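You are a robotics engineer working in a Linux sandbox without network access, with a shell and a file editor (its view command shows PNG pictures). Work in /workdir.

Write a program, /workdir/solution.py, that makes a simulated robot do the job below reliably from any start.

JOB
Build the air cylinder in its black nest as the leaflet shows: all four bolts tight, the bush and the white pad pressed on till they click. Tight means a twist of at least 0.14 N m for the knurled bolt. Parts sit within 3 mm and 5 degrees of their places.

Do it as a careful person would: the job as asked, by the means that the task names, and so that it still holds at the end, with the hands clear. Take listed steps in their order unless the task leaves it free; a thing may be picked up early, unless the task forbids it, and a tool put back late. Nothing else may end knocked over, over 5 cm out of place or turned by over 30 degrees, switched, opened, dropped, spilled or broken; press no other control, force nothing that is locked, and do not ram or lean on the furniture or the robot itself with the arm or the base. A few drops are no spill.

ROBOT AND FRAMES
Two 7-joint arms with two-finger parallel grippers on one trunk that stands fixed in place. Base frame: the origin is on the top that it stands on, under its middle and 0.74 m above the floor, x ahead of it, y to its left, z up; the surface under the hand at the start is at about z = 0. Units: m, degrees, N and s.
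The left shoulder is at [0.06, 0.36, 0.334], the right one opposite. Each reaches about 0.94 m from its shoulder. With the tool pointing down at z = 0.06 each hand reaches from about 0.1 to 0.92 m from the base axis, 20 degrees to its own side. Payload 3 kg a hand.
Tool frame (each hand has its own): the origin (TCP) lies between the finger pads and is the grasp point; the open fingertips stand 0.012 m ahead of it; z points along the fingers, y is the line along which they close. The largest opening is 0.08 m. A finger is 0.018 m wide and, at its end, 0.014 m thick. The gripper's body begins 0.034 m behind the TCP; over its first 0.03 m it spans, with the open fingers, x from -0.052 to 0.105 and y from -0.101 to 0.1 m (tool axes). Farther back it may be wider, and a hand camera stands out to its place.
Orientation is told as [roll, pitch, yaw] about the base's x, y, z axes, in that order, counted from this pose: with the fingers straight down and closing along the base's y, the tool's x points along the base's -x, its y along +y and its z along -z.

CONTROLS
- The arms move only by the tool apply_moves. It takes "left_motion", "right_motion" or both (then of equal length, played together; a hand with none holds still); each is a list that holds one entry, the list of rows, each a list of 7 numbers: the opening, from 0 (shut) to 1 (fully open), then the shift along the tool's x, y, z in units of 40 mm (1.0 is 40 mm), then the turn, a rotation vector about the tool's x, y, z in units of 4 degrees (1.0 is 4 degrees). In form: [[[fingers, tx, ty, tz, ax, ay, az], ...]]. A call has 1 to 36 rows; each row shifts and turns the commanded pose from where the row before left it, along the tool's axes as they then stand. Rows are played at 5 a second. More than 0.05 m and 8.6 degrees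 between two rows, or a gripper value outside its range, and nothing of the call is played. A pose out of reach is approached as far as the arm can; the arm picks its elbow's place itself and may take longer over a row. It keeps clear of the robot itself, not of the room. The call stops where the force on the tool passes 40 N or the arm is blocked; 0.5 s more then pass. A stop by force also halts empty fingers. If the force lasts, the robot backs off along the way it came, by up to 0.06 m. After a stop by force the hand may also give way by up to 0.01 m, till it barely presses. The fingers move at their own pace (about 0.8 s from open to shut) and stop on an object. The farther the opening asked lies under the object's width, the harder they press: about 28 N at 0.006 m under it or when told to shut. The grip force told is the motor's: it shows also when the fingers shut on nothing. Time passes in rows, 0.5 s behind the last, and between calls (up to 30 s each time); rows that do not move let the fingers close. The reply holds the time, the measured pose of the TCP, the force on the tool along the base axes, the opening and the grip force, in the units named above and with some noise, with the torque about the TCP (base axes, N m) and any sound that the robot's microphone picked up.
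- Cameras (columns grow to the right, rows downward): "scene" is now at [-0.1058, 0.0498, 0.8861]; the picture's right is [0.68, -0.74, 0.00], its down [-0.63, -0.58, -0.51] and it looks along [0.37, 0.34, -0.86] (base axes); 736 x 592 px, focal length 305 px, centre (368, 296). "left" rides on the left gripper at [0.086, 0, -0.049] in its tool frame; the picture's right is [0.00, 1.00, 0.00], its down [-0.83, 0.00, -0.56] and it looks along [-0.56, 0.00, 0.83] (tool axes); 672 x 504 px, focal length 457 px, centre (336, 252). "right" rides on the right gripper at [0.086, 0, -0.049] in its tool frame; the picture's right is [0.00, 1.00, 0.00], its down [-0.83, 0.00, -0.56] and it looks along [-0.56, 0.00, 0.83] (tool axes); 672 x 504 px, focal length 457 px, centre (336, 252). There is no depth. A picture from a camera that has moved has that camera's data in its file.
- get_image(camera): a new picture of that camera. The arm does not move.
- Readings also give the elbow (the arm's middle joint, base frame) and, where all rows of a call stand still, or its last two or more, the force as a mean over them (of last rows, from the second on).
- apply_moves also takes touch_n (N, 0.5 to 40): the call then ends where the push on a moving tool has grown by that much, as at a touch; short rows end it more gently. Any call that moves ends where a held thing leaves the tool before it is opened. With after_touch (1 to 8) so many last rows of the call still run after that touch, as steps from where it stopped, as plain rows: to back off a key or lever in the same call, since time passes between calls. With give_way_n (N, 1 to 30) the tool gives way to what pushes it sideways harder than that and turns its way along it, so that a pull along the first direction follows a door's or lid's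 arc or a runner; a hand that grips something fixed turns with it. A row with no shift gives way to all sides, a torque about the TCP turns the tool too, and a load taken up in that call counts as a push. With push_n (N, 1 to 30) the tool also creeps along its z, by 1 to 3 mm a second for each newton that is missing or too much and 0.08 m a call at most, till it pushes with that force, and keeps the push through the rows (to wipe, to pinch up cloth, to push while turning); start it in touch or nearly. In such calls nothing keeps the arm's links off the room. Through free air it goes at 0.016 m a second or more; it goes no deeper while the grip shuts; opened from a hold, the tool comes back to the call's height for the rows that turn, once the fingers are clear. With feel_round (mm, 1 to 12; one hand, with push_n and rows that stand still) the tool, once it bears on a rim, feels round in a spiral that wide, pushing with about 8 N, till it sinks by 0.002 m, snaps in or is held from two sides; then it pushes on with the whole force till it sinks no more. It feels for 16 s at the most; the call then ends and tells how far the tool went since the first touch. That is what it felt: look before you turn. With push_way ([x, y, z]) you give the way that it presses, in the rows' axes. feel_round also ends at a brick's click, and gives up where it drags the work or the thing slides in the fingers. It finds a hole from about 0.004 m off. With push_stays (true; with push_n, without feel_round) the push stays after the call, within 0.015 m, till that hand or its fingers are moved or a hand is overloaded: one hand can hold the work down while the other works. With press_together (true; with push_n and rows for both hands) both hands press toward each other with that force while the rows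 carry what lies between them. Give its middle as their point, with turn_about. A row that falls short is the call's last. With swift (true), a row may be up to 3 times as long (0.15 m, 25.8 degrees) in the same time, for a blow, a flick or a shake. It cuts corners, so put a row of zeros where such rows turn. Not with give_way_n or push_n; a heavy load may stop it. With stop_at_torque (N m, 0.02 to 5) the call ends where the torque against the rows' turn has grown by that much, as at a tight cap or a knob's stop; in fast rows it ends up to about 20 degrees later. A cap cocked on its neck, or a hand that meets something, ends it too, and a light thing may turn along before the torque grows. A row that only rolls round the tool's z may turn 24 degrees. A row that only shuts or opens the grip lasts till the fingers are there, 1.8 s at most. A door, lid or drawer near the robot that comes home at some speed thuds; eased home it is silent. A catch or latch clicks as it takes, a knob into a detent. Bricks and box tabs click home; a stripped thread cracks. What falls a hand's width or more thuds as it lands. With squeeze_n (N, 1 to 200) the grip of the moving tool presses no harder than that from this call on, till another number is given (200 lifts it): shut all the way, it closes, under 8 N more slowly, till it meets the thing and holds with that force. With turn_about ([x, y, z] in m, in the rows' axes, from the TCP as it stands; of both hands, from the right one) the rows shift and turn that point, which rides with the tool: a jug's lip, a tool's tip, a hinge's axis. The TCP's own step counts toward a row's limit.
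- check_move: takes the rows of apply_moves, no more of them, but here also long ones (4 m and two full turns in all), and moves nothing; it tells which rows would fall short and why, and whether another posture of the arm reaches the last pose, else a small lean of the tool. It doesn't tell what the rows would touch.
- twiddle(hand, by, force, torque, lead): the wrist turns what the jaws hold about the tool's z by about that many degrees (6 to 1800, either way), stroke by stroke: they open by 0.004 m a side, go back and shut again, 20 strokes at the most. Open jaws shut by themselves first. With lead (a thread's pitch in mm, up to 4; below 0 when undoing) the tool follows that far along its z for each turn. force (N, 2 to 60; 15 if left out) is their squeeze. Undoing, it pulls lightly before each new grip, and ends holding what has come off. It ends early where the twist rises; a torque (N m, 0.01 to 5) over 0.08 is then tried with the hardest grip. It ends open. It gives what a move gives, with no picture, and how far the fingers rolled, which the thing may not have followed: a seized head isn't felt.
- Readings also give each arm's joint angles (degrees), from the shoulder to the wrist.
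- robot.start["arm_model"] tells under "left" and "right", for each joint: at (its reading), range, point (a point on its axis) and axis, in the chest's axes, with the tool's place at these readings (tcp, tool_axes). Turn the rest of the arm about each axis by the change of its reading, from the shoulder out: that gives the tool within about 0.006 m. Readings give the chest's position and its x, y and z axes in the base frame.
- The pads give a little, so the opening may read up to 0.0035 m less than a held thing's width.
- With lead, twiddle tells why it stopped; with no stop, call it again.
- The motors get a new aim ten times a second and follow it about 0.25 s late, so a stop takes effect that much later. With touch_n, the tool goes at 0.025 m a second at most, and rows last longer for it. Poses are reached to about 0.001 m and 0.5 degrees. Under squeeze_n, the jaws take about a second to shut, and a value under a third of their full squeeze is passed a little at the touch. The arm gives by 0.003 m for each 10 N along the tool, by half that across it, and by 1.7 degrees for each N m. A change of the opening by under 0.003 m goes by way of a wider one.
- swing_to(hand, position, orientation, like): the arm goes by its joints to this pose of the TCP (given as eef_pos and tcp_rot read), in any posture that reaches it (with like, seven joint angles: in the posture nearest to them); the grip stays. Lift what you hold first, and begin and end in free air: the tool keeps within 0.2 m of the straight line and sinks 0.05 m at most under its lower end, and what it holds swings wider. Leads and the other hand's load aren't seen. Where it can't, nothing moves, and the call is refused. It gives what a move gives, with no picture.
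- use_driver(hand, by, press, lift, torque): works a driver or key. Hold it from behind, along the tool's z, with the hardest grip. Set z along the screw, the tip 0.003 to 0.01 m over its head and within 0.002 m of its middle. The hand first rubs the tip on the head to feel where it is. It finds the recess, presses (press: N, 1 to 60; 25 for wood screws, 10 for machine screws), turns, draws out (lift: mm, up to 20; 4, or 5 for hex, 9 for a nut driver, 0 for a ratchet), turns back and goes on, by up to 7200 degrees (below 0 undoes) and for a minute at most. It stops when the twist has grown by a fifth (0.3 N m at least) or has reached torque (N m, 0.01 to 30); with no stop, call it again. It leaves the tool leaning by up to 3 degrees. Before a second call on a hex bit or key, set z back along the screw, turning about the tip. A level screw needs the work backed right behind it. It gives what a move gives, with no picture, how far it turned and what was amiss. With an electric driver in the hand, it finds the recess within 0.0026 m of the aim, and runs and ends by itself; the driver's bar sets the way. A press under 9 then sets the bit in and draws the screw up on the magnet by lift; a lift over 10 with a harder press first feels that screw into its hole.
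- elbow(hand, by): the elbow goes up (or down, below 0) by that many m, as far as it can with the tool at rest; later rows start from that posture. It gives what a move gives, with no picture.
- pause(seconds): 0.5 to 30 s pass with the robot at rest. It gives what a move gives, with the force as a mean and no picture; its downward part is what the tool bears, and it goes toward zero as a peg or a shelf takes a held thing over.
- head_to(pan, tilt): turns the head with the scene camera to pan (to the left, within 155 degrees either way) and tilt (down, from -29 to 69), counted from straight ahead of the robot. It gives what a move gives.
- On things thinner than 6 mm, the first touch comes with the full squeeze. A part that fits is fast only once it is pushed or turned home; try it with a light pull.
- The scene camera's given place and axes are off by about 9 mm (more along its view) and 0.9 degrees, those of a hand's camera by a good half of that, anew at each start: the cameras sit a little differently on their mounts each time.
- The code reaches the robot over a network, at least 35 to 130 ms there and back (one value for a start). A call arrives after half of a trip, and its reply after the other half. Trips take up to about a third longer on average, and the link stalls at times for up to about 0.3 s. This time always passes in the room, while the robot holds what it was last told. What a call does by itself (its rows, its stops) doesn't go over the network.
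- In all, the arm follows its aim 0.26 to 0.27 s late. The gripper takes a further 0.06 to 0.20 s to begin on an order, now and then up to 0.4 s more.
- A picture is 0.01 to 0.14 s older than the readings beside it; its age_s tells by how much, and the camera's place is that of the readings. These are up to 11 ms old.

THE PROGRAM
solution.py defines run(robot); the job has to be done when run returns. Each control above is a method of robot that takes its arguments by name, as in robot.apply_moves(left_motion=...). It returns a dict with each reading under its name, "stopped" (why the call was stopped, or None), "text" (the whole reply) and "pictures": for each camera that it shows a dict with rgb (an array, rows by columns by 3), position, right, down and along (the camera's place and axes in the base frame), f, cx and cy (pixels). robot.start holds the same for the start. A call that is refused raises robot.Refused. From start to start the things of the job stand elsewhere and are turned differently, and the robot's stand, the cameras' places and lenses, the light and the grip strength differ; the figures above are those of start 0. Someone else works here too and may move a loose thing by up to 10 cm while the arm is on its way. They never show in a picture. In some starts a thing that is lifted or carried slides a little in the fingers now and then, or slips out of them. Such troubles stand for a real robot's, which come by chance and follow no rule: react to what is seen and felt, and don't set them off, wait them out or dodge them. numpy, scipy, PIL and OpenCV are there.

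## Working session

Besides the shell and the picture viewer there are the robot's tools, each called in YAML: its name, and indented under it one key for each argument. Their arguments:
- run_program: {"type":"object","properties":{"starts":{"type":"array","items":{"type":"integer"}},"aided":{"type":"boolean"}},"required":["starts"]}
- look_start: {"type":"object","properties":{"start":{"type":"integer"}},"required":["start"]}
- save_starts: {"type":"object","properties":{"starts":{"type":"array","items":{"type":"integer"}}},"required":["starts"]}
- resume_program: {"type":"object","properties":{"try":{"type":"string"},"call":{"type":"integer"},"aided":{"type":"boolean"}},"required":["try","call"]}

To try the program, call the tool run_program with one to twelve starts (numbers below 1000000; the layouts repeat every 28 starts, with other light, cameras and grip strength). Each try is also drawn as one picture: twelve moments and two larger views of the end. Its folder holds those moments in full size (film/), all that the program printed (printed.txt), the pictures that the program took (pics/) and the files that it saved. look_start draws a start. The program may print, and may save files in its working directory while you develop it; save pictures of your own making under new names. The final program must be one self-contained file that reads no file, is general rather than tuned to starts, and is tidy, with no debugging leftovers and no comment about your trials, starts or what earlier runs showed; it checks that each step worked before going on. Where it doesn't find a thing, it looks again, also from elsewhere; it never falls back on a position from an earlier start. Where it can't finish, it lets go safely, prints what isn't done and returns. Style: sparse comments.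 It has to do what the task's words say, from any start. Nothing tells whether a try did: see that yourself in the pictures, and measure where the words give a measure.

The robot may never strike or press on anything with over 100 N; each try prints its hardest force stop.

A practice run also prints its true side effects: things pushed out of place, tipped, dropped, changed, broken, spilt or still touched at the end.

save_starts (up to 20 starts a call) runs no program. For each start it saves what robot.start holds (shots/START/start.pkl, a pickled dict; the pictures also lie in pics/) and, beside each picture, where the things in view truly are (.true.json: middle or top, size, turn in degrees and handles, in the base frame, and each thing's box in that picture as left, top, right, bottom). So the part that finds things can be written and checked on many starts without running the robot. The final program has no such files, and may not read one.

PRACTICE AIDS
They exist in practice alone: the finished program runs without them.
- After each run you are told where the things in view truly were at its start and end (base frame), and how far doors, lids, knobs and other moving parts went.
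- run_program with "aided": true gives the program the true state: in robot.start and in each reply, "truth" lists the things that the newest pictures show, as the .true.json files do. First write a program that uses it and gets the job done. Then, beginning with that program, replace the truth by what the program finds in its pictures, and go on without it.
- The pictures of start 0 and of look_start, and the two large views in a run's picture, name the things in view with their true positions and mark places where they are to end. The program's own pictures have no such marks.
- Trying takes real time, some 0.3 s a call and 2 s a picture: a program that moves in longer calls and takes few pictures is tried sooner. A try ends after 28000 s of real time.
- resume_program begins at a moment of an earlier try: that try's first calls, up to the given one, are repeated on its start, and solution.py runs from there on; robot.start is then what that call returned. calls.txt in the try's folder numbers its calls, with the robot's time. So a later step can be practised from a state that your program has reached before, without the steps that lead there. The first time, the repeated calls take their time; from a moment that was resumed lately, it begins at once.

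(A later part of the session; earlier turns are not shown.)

View /tmp/a.png

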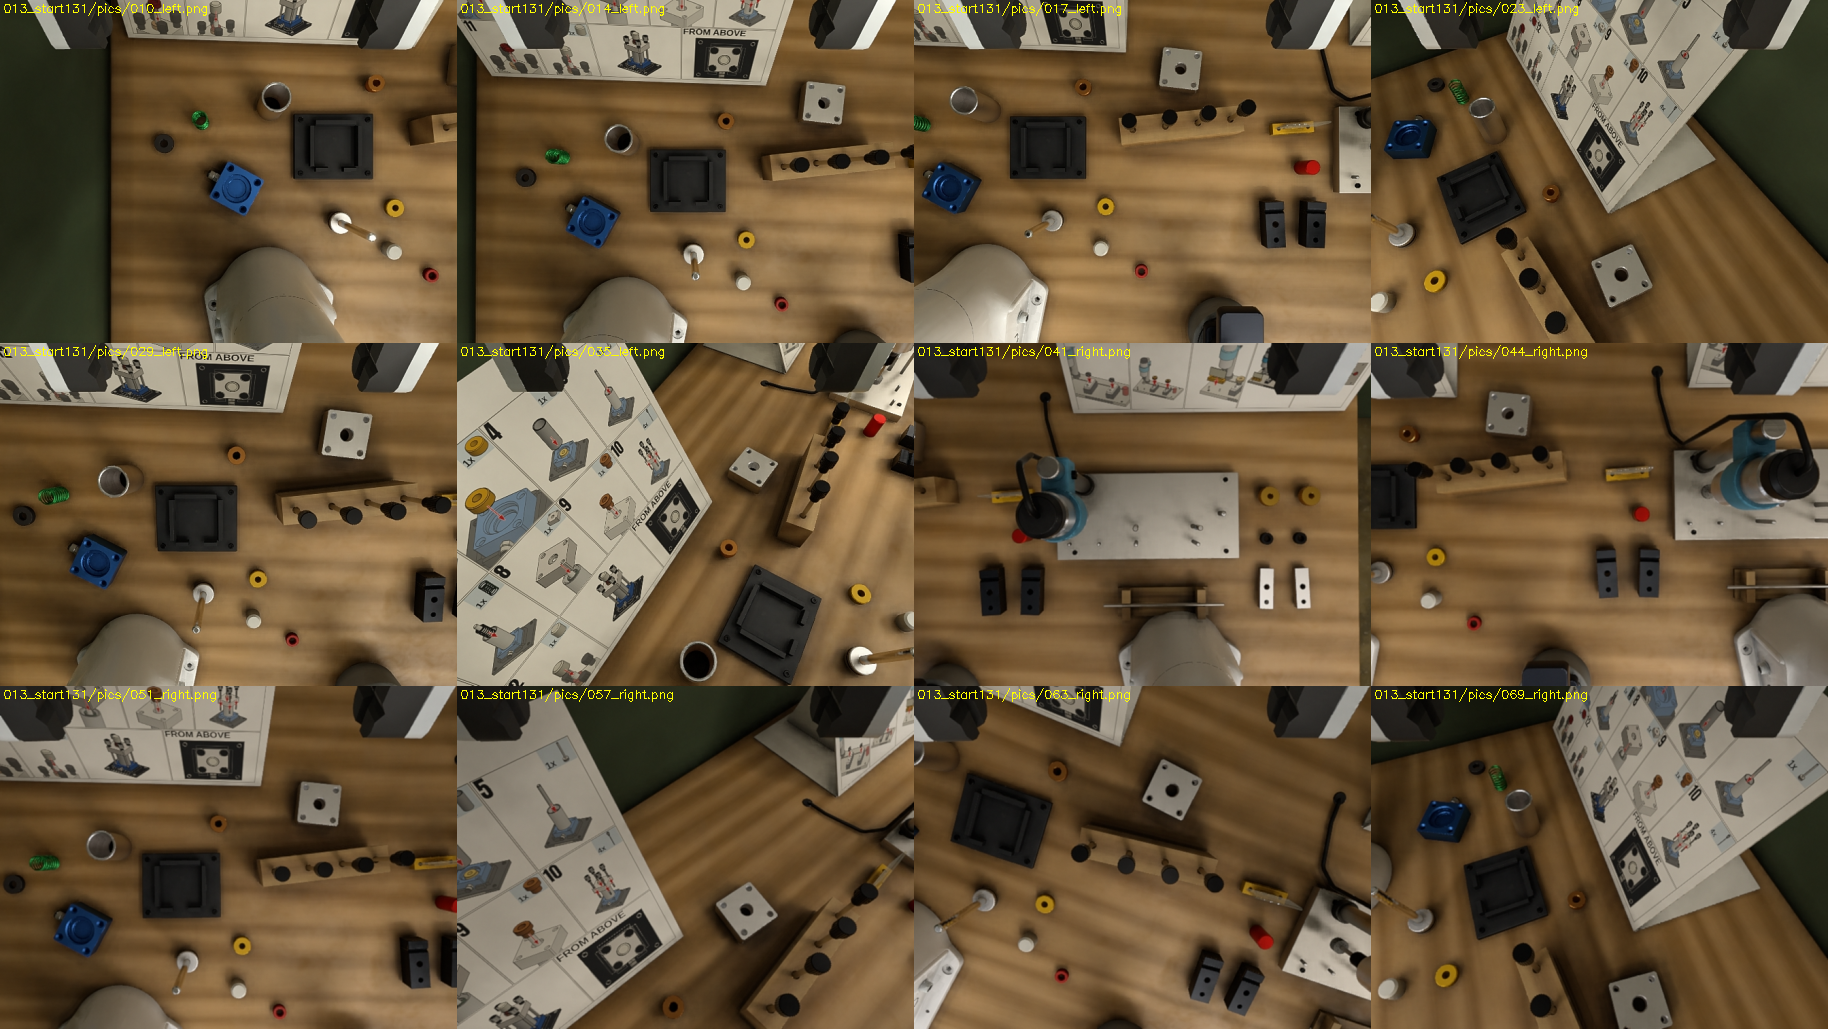

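```bash
cd /workdir && ls . src dev runs && cat src/00_head.py src/10_kin.py src/20_room.py
```

```text
.:
dev
pics
runs
shots
solution.py
src
start0

dev:
base.py
cal0.py
e1.py
e2.py
e3.py
e4.py
e5.py
e6.py
kin.py
meas.py
mont.py

runs:
002_start1
004_start0
005_start0
005_start28
006_start1
006_start6
007_start6
008_start26
009_start24
010_start26
011_start26
012_start24
012_start26
013_start112
013_start131
013_start138

src:
00_head.py
10_kin.py
20_room.py
"""Builds the air cylinder in its nest, in the leaflet's order.

Lengths are in metres and angles in degrees, in the robot's base frame unless said otherwise.
"""
import itertools
from dataclasses import dataclass, replace

import cv2
import numpy as np
from scipy import ndimage
from scipy.optimize import least_squares
from scipy.spatial.transform import Rotation

MM = 0.001
UP = np.array([0.0, 0.0, 1.0])
HANDS = ("left", "right")


class Trouble(Exception):
    """A step did not work."""


def vec(*values):
    return np.hstack(values).astype(float)


def norm(v, axis=-1):
    return np.linalg.norm(v, axis=axis)


def unit(v):
    return v / np.maximum(norm(v)[..., None], 1e-12)


def wrap(angle, period=360.0):
    return (angle + period / 2) % period - period / 2


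def rz(angle):
    a = np.radians(angle)
    c, s, o = np.cos(a), np.sin(a), np.zeros_like(a)
    return np.stack([c, -s, o, s, c, o, o, o, o + 1], -1).reshape(np.shape(a) + (3, 3))


def ry(angle):
    a = np.radians(angle)
    c, s, o = np.cos(a), np.sin(a), np.zeros_like(a)
    return np.stack([c, o, s, o, o + 1, o, -s, o, c], -1).reshape(np.shape(a) + (3, 3))


def turned(rotvec):
    return Rotation.from_rotvec(rotvec, degrees=True).as_matrix()


def turn_of(R):
    return Rotation.from_matrix(R).as_rotvec(degrees=True)


DOWN = np.diag([-1.0, 1.0, -1.0])


def tool_axes(yaw, pitch=0.0):
    return rz(yaw) @ ry(pitch) @ DOWN


# ---------------------------------------------------------------- the arms' geometry
# The left arm is the mirror image of the right one.

SIDE = {"left": vec(1, -1, 1), "right": vec(1, 1, 1)}
SENSE = {"left": vec(-1, 1, -1, 1, -1, 1, -1), "right": np.ones(7)}
SHOULDER = vec(0.06, -0.36, 0.334)
UPPER_ARM, FOREARM, WRIST = vec(0.0825, 0, 0.316), vec(-0.0825, 0, 0.384), vec(-0.088, 0, 0.207)
Q_MIN, Q_MAX = vec(-164, -99, -164, 6, -164, -33, -209), vec(164, 99, 164, 174, 164, 179, 119)
CAMERA_AT = vec(0.0853, 0, -0.0493)
TIP = 0.012
FULL_OPENING = 0.08

# Balls that cover the links: link, centre and radius in mm.
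LINK_BALLS = np.array([
    [0, 0, 0, -300, 80], [0, -70, 0, -300, 85], [0, 0, 0, -235, 68],
    [1, 0, 0, -180, 60], [1, 0, -5, -130, 60], [1, 0, -45, -70, 58], [1, 0, -30, 0, 60], [1, 0, -75, 0, 58],
    [2, 0, 75, 0, 58], [2, 0, 30, 0, 60], [2, 0, 45, 70, 58], [2, 0, 5, 130, 60], [2, 0, 0, 190, 60],
    [3, -70, 10, -75, 57], [3, -35, 45, -35, 53], [3, 0, 20, 0, 56], [3, 0, 60, 0, 55],
    [4, 0, -20, 0, 56], [4, 0, -60, 0, 55], [4, -35, -45, 35, 53], [4, -70, -10, 75, 57], [4, -82, 0, 120, 60],
    [5, 0, 0, -220, 58], [5, 0, 40, -180, 48], [5, 0, 75, -140, 32], [5, 0, 88, -100, 32], [5, 0, 92, -60, 36],
    [5, 0, 82, 0, 51], [5, 0, 40, 0, 52],
    [6, 0, 0, 0, 52], [6, -45, 0, 0, 48], [6, -88, 0, -38, 48], [6, -88, 0, 15, 48], [6, -88, 0, 70, 48],
], float)
BALL_LINK, BALL_AT, BALL_R = LINK_BALLS[:, 0].astype(int), LINK_BALLS[:, 1:4] * MM, LINK_BALLS[:, 4] * MM

# Balls that cover the gripper's body and its camera, in the tool frame.
PALM = MM * np.array(
    [[0, y, -66, 32] for y in np.linspace(-72, 72, 7)] + [[0, y, -92, 32] for y in np.linspace(-70, 70, 5)]
    + [[0, -60, -125, 30], [60, 0, -105, 18], [85, 0, -88, 18], [92, 0, -62, 27]])


def link_frames(hand, q):
    """Origins and axes of links 0 to 6 and of the tool, for one posture or many."""
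    t = np.moveaxis(np.asarray(q, float) * SENSE[hand], -1, 0)
    axes = [rz(0 * t[0])]
    for turn, angle in zip((rz, ry, rz, ry, rz, ry, rz), t):
        axes.append(axes[-1] @ turn(angle))
    shoulder = axes[0] @ (SHOULDER * SIDE[hand])
    elbow = shoulder + axes[3] @ UPPER_ARM
    wrist = elbow + axes[4] @ FOREARM
    origins = [shoulder] * 3 + [elbow] * 2 + [wrist] * 2 + [wrist + axes[6] @ WRIST]
    return np.stack(origins, -2), np.stack(axes, -3)


def tool_pose(hand, q):
    origins, axes = link_frames(hand, q)
    return origins[..., 7, :], axes[..., 7, :, :]


def arm_balls(hand, q):
    """Centres of the link balls followed by the palm balls."""
    origins, axes = link_frames(hand, q)
    link = np.r_[BALL_LINK, [7] * len(PALM)]
    local = np.vstack([BALL_AT, PALM[:, :3]]) * SIDE[hand]
    return origins[..., link, :] + np.einsum("...kij,kj->...ki", axes[..., link, :, :], local)


ARM_R = np.r_[BALL_R, PALM[:, 3]]


def hand_balls(hand, opening):
    """A finer cover of the gripper in the tool frame: palm, its lower face, camera and fingers."""
    face = [[x, y, -39, 5] for x in np.linspace(-20, 20, 5) for y in np.linspace(-97, 97, 19)]
    camera = [[x, y, -42 - 0.67 * (102 - x), 5] for x in (70, 81, 92, 102) for y in (-17, -6, 6, 17)]
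    fingers = [[x, side * (opening / MM / 2 + y), z, 3]
               for side in (1, -1) for x in (-6.5, 0, 6.5)
               for z, thick in ((9, 14), (2, 16), (-6, 19), (-14, 23), (-22, 26), (-30, 27))
               for y in (3, thick - 3)]
    return np.vstack([PALM * vec(SIDE[hand], 1), MM * np.array(face + camera + fingers)])


def postures(hand, p, R, step=2.0):
    """All postures that put the tool at a pose, sampled over the last joint."""
    last = np.arange(Q_MIN[6], Q_MAX[6], step)
    t7, branch = np.tile(last * SENSE[hand][6], 2), np.repeat([1, -1], len(last))
    R6 = R @ rz(-t7)
    reach = p - R6 @ WRIST - SHOULDER * SIDE[hand]
    a, b = norm(UPPER_ARM), norm(FOREARM)
    with np.errstate(invalid="ignore"):
        t4 = np.degrees(np.arccos((norm(reach) ** 2 - a * a - b * b) / (2 * a * b))
                        + np.arctan2(UPPER_ARM[0], UPPER_ARM[2]) - np.arctan2(FOREARM[0], FOREARM[2]))
        v4, v6 = ry(-t4) @ UPPER_ARM + FOREARM, np.einsum("nji,nj->ni", R6, reach)
        t6 = np.degrees(branch * np.arccos(v4[:, 2] / np.hypot(v6[:, 0], v6[:, 2]))
                        - np.arctan2(v6[:, 0], v6[:, 2]))
        t6 = wrap(t6 - 90) + 90
        v5 = np.einsum("nij,nj->ni", ry(t6), v6)
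        t5 = wrap(np.degrees(np.arctan2(v4[:, 1], v4[:, 0]) - np.arctan2(v5[:, 1], v5[:, 0])))
    R3 = R6 @ ry(-t6) @ rz(-t5) @ ry(-t4)
    found = []
    for s in (1, -1):
        t1, t3 = np.arctan2(s * R3[:, 1, 2], s * R3[:, 0, 2]), np.arctan2(s * R3[:, 2, 1], -s * R3[:, 2, 0])
        t2 = s * np.arccos(np.clip(R3[:, 2, 2], -1, 1))
        found.append(np.stack([*np.degrees([t1, t2, t3]), t4, t5, t6, t7], 1) * SENSE[hand])
    q = np.concatenate(found)
    return q[joint_room(q) >= 0]


def joint_room(q):
    return np.minimum(q - Q_MIN, Q_MAX - q).min(-1)


def jacobian(hand, q):
    origins, axes = link_frames(hand, q)
    spin = np.stack([axes[..., k + 1, :, 2 - k % 2] for k in range(7)], -2) * SENSE[hand][:, None]
    shift = np.cross(spin, origins[..., 7:, :] - origins[..., 1:, :])
    return np.swapaxes(np.concatenate([shift, spin], -1), -1, -2)


def own_gap(balls):
    """Least gap between the parts of one arm that can meet."""
    link = np.r_[BALL_LINK, [7] * len(PALM)]
    i, j = np.nonzero((link[:, None] <= 2) & (link >= 5) | (link[:, None] == 5) & (link == 7))
    return (norm(balls[..., i, :] - balls[..., j, :]) - ARM_R[i] - ARM_R[j]).min(-1)


# ---------------------------------------------------------------- obstacles and paths

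ARM_GAP = 0.012
OWN_GAP = 0.02
WALL_TRIM = 0.05
LEAFLET_DEPTH, LEAFLET_HEIGHT = 0.19, 0.27
MAST = np.array([[-0.03 - 0.09 * z, 0.02 * z, z, 0.09 if z > 0.7 else 0.06] for z in np.linspace(0, 0.95, 16)])
PARKED = vec(0, -50, 0, 100, 0, 110, 0)


def block(xy, top, half=(0, 0), radius=0.0, yaw=0.0):
    """An upright obstacle whose outline is a rectangle grown by a radius."""
    return vec(xy[:2], yaw, half, radius, top)


def block_gaps(blocks, points):
    """Distances from points to each block, along a new last axis."""
    x, y, yaw, hx, hy, radius, top = np.reshape(blocks, (-1, 7)).T
    dx, dy = points[..., 0, None] - x, points[..., 1, None] - y
    c, s = np.cos(np.radians(yaw)), np.sin(np.radians(yaw))
    u, v = np.abs(dx * c + dy * s) - hx, np.abs(dy * c - dx * s) - hy
    aside = np.hypot(np.maximum(u, 0), np.maximum(v, 0)) + np.minimum(np.maximum(u, v), 0) - radius
    above = points[..., 2, None] - top
    return np.hypot(np.maximum(aside, 0), np.maximum(above, 0)) + np.minimum(np.maximum(aside, above), 0)


@dataclass
class Room:
    """What an arm has to keep clear of."""
    left_wall: float
    front_wall: float
    leaflets: tuple = ()
    blocks: tuple = ()
    balls: tuple = tuple(MAST)

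    def gap(self, centres, radii):
        x, y, z = np.moveaxis(centres, -1, 0)
        trim = WALL_TRIM * np.clip(-x / 0.05, 0, 1)
        gap = np.minimum(self.left_wall - trim - y, self.front_wall - x)
        for x0, y0, yaw, half in self.leaflets:
            u, v, _ = np.moveaxis((centres - vec(x0, y0, 0)) @ rz(yaw), -1, 0)
            face = (z * LEAFLET_DEPTH - u * LEAFLET_HEIGHT) / np.hypot(LEAFLET_DEPTH, LEAFLET_HEIGHT)
            gap = np.minimum(gap, np.maximum(np.maximum(face, np.abs(v) - half), z - LEAFLET_HEIGHT))
        flat = centres.reshape(-1, 3)
        low, high = flat.min(0) - 0.15, flat.max(0) + 0.15
        balls = np.reshape(self.balls, (-1, 4))
        balls = balls[((balls[:, :3] + balls[:, 3:] > low) & (balls[:, :3] - balls[:, 3:] < high)).all(1)]
        if len(balls):
            square = (centres ** 2).sum(-1)[..., None] - 2 * centres @ balls[:, :3].T + (balls[:, :3] ** 2).sum(1)
            gap = np.minimum(gap, (np.sqrt(np.abs(square)) - balls[:, 3]).min(-1))
        if len(self.blocks):
            near = z - radii < np.reshape(self.blocks, (-1, 7))[:, 6].max() + 0.05
            gap[near] = np.minimum(gap[near], block_gaps(self.blocks, centres[near]).min(-1))
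        return (gap - radii).min(-1)

    def spare(self, hand, q):
        """Room that the arm's links have beyond the least allowed; negative where they lack it."""
        balls = arm_balls(hand, q)
        moving = np.nonzero(BALL_LINK >= 2)[0]
        centres, radii = balls[..., moving, :], BALL_R[moving]
        outside = np.minimum(self.gap(centres, radii), (centres[..., 2] - radii).min(-1))
        return np.minimum(outside - ARM_GAP, own_gap(balls) - OWN_GAP)


def placed(balls, p, R):
    """Centres of tool-frame balls for one tool pose or many."""
    return p[..., None, :] + balls[:, :3] @ np.swapaxes(R, -1, -2)


def between(a, b, step):
    return np.linspace(a, b, int(np.abs(b - a).max() / step) + 2)


def find_path(start, goal, spare):
    """Postures from start to goal whose straight connections are clear (RRT-Connect)."""
    ends = np.array([start, goal])
    lack = np.minimum(spare(ends), 0) - 0.001

    def clear_part(a, b):
        q = between(a, b, 2.0)
        excused = (lack * (np.abs(q[:, None] - ends).max(-1) < 12)).min(1)
        bad = np.nonzero(spare(q) < excused)[0]
        return q if not len(bad) else q[:bad[0]]

    def joined(a, b):
        q = clear_part(a, b)
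        return len(q) > 0 and np.allclose(q[-1], b)

    def grow(tree, target):
        branch = min(tree, key=lambda nodes: norm(nodes[-1] - target))
        q = clear_part(branch[-1], target)
        if len(q) < 2:
            return None
        tree.append(branch + [q[-1] if np.allclose(q[-1], target) else q[len(q) * 3 // 4]])
        return tree[-1]

    if joined(start, goal):
        return [goal]
    random = np.random.default_rng(0)
    trees = [[[start]], [[goal]]]
    for k in range(600):
        around = start + (goal - start) * random.uniform()
        target = np.clip(around + random.normal(0, 10 + k / 6, 7), Q_MIN + 3, Q_MAX - 3)
        first = grow(trees[k % 2], target)
        second = first and grow(trees[1 - k % 2], first[-1])
        if second and np.allclose(first[-1], second[-1]):
            nodes = (first + second[-2::-1])[::-1 if k % 2 else 1]
            path, at = [], 0
            while at < len(nodes) - 1:
                at = next(j for j in range(len(nodes) - 1, at, -1) if j == at + 1 or joined(nodes[at], nodes[j]))
                path.append(nodes[at])
            return path
    return None
```

```bash
cd /workdir && cat dev/e5.py && cat dev/cal0.py && cat dev/meas.py dev/mont.py
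```

```text
import pickle, time
def run(robot):
    log = open('log.txt', 'w'); t0 = time.time()
    rep = robot.start
    tr = {t['name']: t for t in rep['truth']}
    def wood_edge(p):
        Y, X = np.meshgrid(np.arange(0.4, 1.0, .004), np.arange(0.0, .6, .004))
        q = (np.stack([X, Y, 0 * X], -1) - p['position']) @ np.array([p['right'], p['down'], p['along']]).T
        uv = (q[..., :2] / np.maximum(q[..., 2:], 1e-3) * p['f'] + [p['cx'], p['cy']]).astype(np.float32)
        r, g, b = np.moveaxis(cv2.remap(cv2.GaussianBlur(p['rgb'], (0, 0), 1), uv[..., 0], uv[..., 1], 1).astype(float), -1, 0)
        w = (r > 1.15 * g) & (g > 1.15 * b) & (r > 25)
        ys = Y[0][w.sum(0) >= 5]
        return ys.max() if len(ys) else 0
    e = [wood_edge(rep['pictures'][c]) for c in ('scene', 'left')]
    print('wall', e, file=log)
    base = Room(max(e) - 0.015, 0.64, blocks=(block((0.55, 0), 0.29, (0.3, 1)),))
    saved = []
    def q_of(h): return np.array(rep[h + '_joint angles'])
    def swing(h, goal):
        nonlocal rep
        o = HANDS[h == 'left']
        room = replace(base, balls=np.vstack([MAST, np.c_[arm_balls(o, q_of(o)), ARM_R + 0.02]]))
        hb = np.vstack([PALM * vec(SIDE[h], 1), [[0, .05, -.005, .02], [0, -.05, -.005, .02]]])
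        def spare(q): return np.minimum(room.spare(h, q), room.gap(placed(hb, *tool_pose(h, q)), hb[:, 3]) - 0.015)
        if isinstance(goal, tuple):
            Q = postures(h, *goal, 4); Q = Q[(spare(Q) > 0) & (joint_room(Q) > 3)]
            if not len(Q): print('no posture', file=log); return False
            goal = Q[(norm(Q - q_of(h)) + np.abs(Q[:, 2])).argmin()]
        path = find_path(q_of(h), goal, spare)
        if path is None: print('no path', file=log); return False
        for g in path:
            E = link_frames(h, between(q_of(h), g, 3))[0][:, 3]
            n = int(max(norm(np.diff(E, axis=0)).sum() / 0.07, np.abs(g - q_of(h)).max() / 70)) + 1
            for q in np.linspace(q_of(h), g, n + 1)[1:]:
                p, R = tool_pose(h, q)
                try:
                    rep = robot.swing_to(hand=h, position=p.tolist(), orientation=Rotation.from_matrix(R @ DOWN).as_euler('xyz', degrees=True).tolist(), like=q.tolist())
                except robot.Refused as ex:
                    print('refused', ex, q.round(), file=log); return False
                print(h, len(path), rep['clock'], q.round(), (q_of(h) - q).round(1), ((rep[h + '_eef_pos'] - p) * 1000).round(1), rep['stopped'], file=log, flush=True)
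                if rep['stopped']: raise SystemExit
        return True
    def view(h, c, yaw, pitch):
        nonlocal rep
        R = tool_axes(yaw, pitch)
        if swing(h, (np.array(c) - R @ CAMERA_AT, R)):
            rep = robot.pause(seconds=0.5)
            im = robot.get_image(camera=h)
            saved.append((h, im['pictures'][h], im.get('truth'), {k: v for k, v in rep.items() if k.startswith(h)}))
    rep = robot.apply_moves(right_motion=[[[1, .4, 0, -.7, 0, 0, 0]] * 4], left_motion=[[[1, 0, 0, -.5, 0, 0, 0]] * 4])
    swing('right', PARKED)
    w = base.left_wall
    for v in [((0.25, max(w - 0.16, .37), 0.46), 0, 34), ((0.30, (w - .04) / 2, 0.48), 0, 34), ((0.25, 0.12, 0.48), 0, 34), ((0.34, w - .56, 0.42), 60, 5), ((0.37, w - .36, 0.44), 0, 44), ((0.34, w - .2, 0.42), -60, 5)]:
        view('left', *v)
    swing('left', PARKED)
    for v in [((0.28, -0.3, 0.5), 0, 34), ((0.25, -0.06, 0.48), 0, 34), ((0.32, 0.2, 0.48), 0, 34), ((0.34, 0.22, 0.42), -40, 5), ((0.37, 0.1, 0.44), 20, 44), ((0.34, 0.05, 0.42), 70, 5)]:
        view('right', *v)
    pickle.dump((robot.start, saved), open('survey.pkl', 'wb'))
    print(time.time() - t0, file=log)
    log.close()
import sys, glob, pickle, time, numpy as np, cv2
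from scipy.spatial.transform import Rotation as Rot
from scipy.optimize import least_squares
np.set_printoptions(suppress=True, precision=4, linewidth=150)
def calib(pics, free):
    sift = cv2.SIFT_create(1500, enable_precise_upscale=True)
    F = [sift.detectAndCompute(cv2.cvtColor(p['rgb'], cv2.COLOR_RGB2GRAY), None) for p in pics]
    Rs = np.array([Rot.from_matrix(np.array([p['right'], p['down'], p['along']]).T).as_matrix() for p in pics]); Cs = np.array([p['position'] for p in pics])
    bf = cv2.BFMatcher(); M = []
    for i in range(len(pics)):
        for j in range(i):
            for a, b in bf.knnMatch(F[i][1], F[j][1], k=2):
                if a.distance < 0.75 * b.distance:
                    u, v = F[i][0][a.queryIdx].pt, F[j][0][a.trainIdx].pt
                    if u[1] < 430 and v[1] < 430: M.append((i, j, *u, *v))
    M = np.array(M)
    def res(x, M):
        full = np.zeros(12); full[free] = x; x = full
        dR = Rot.from_rotvec(x[3:6] / 57.3).as_matrix()
        def ray(i, uv):
            n = (uv - [335.5 + x[7], 251.5 + x[8]]) / (457.4 + x[6]); r2 = (n ** 2).sum(1, keepdims=True)
            n = n * (1 + x[9] * r2 + x[10] * r2 ** 2)
            d = np.einsum('nij,nj->ni', Rs[i] @ dR, np.c_[n, np.ones(len(n))])
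            return Cs[i] + Rs[i] @ (x[:3] / 1000), d
        c1, d1 = ray(M[:, 0].astype(int), M[:, 2:4]); c2, d2 = ray(M[:, 1].astype(int), M[:, 4:6])
        n = np.cross(d1, d2); nn = np.linalg.norm(n, axis=1)
        return ((c2 - c1) * n).sum(1) / nn * 1000
    x = np.zeros(len(free))
    for sc in (3, 1, .3):
        M = M[np.abs(res(x, M)) < sc * 6]
        s = least_squares(res, x, loss='cauchy', f_scale=sc, args=(M,)); x = s.x
    print(len(M), 'med', np.median(np.abs(res(x, M))).round(3), x)
    return x
if __name__ == '__main__':
  for d in sys.argv[1:]:
    pics = [pickle.load(open(f, 'rb'))['pictures']['left'] for f in sorted(glob.glob(d + '/a*.pkl'))]
    for free in (range(6), range(7), [0,1,2,3,4,5,6,9], range(10), range(11)):
        calib(pics[:14], list(free))
    calib(pics[0:14:2], list(range(6))); calib(pics[1:14:2], list(range(6)))
    calib(pics[0:14:2], [0,1,2,3,4,5,6,9]); calib(pics[1:14:2], [0,1,2,3,4,5,6,9])
import sys; sys.path.insert(0, '/workdir/dev')
from cal0 import *
from scipy.ndimage import map_coordinates, gaussian_filter
class V:
    def __init__(s, p, x):
        R = Rot.from_matrix(np.array([p['right'], p['down'], p['along']]).T).as_matrix()
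        s.c = p['position'] + R @ x[:3] / 1000; s.R = R @ Rot.from_rotvec(x[3:6] / 57.3).as_matrix(); s.f = 457.4 + x[6]; s.im = p['rgb']
    def px(s, P):
        q = (P - s.c) @ s.R
        return q[..., :2] / q[..., 2:] * s.f + [335.5, 251.5]
    def ortho(s, c, z, half, res, yaw=0):
        g = np.arange(-half, half + 1e-9, res); Y, X = np.meshgrid(-g, -g)
        a = np.radians(yaw)
        uv = s.px(np.stack([c[0] + X * np.cos(a) - Y * np.sin(a), c[1] + X * np.sin(a) + Y * np.cos(a), z + 0 * X], -1)).astype(np.float32)
        return cv2.remap(s.im, uv[..., 0], uv[..., 1], cv2.INTER_CUBIC)
    def side(s, c, half, z0, z1, res):
        d = np.array([c[0], c[1]]) - s.c[:2]; d /= np.linalg.norm(d); t = np.array([d[1], -d[0]])
        U, Z = np.meshgrid(np.arange(-half, half + 1e-9, res), np.arange(z1, z0, -res))
        uv = s.px(np.stack([c[0] + U * t[0], c[1] + U * t[1], Z], -1)).astype(np.float32)
        return cv2.remap(s.im, uv[..., 0], uv[..., 1], cv2.INTER_CUBIC)
def grid(im, res, step=0.005, gam=0.6):
    im = (255 * (im / 255) ** gam).astype(np.uint8); n = im.shape[0]; h = (n - 1) // 2
    k = int(round(step / res))
    for i in range(h % k, n, k):
        for j in range(h % k, n, k): im[i, j] = (255, 0, 255); im[min(i + 1, n - 1), j] = (255, 0, 255)
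    return im
if __name__ == '__main__':
    pics = [pickle.load(open(f, 'rb'))['pictures']['left'] for f in sorted(glob.glob('runs/005_start0/a*.pkl'))]
    x = calib(pics, list(range(7)))
    vs = [V(p, x) for p in pics]; pickle.dump((pics, x), open('/tmp/v0.pkl', 'wb'))
    r = 0.0001
    a = [grid(vs[18].ortho((0.175, 0.623), 0.024, 0.033, r, -130), r), grid(vs[18].ortho((0.186, 0.517), 0.022, 0.033, r, 96), r), grid(vs[14].ortho((0.33, 0.47), 0.006, 0.066, 2 * r), 2 * r, 0.01, .45)]
    b = [grid(vs[19].ortho((0.175, 0.623), 0.024, 0.033, r, -130), r), grid(vs[19].ortho((0.186, 0.517), 0.022, 0.033, r, 96), r), grid(vs[15].ortho((0.33, 0.47), 0.006, 0.066, 2 * r), 2 * r, 0.01, .45)]
    cv2.imwrite('/tmp/a.png', np.vstack([np.hstack(a), np.hstack(b)])[..., ::-1])
    print([vs[i].c for i in (14, 15, 18, 19)])
import sys, cv2, numpy as np
# usage: mont.py out cols scale rot files...
out, cols, sc, r = sys.argv[1], int(sys.argv[2]), float(sys.argv[3]), int(sys.argv[4])
ims = []
for f in sys.argv[5:]:
    im = cv2.imread(f)
    if r: im = im[::-1, ::-1]
    im = cv2.resize(im, None, fx=sc, fy=sc, interpolation=cv2.INTER_CUBIC if sc > 1 else cv2.INTER_AREA)
    cv2.putText(im, '/'.join(f.split('/')[-3:]), (3, 12), 0, 0.4, (0, 255, 255), 1)
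    ims.append(im)
h = max(i.shape[0] for i in ims); w = max(i.shape[1] for i in ims)
rows = (len(ims) + cols - 1) // cols
M = np.zeros((rows * h, cols * w, 3), np.uint8)
for k, im in enumerate(ims):
    M[k // cols * h:k // cols * h + im.shape[0], k % cols * w:k % cols * w + im.shape[1]] = im
cv2.imwrite(out, M)
```

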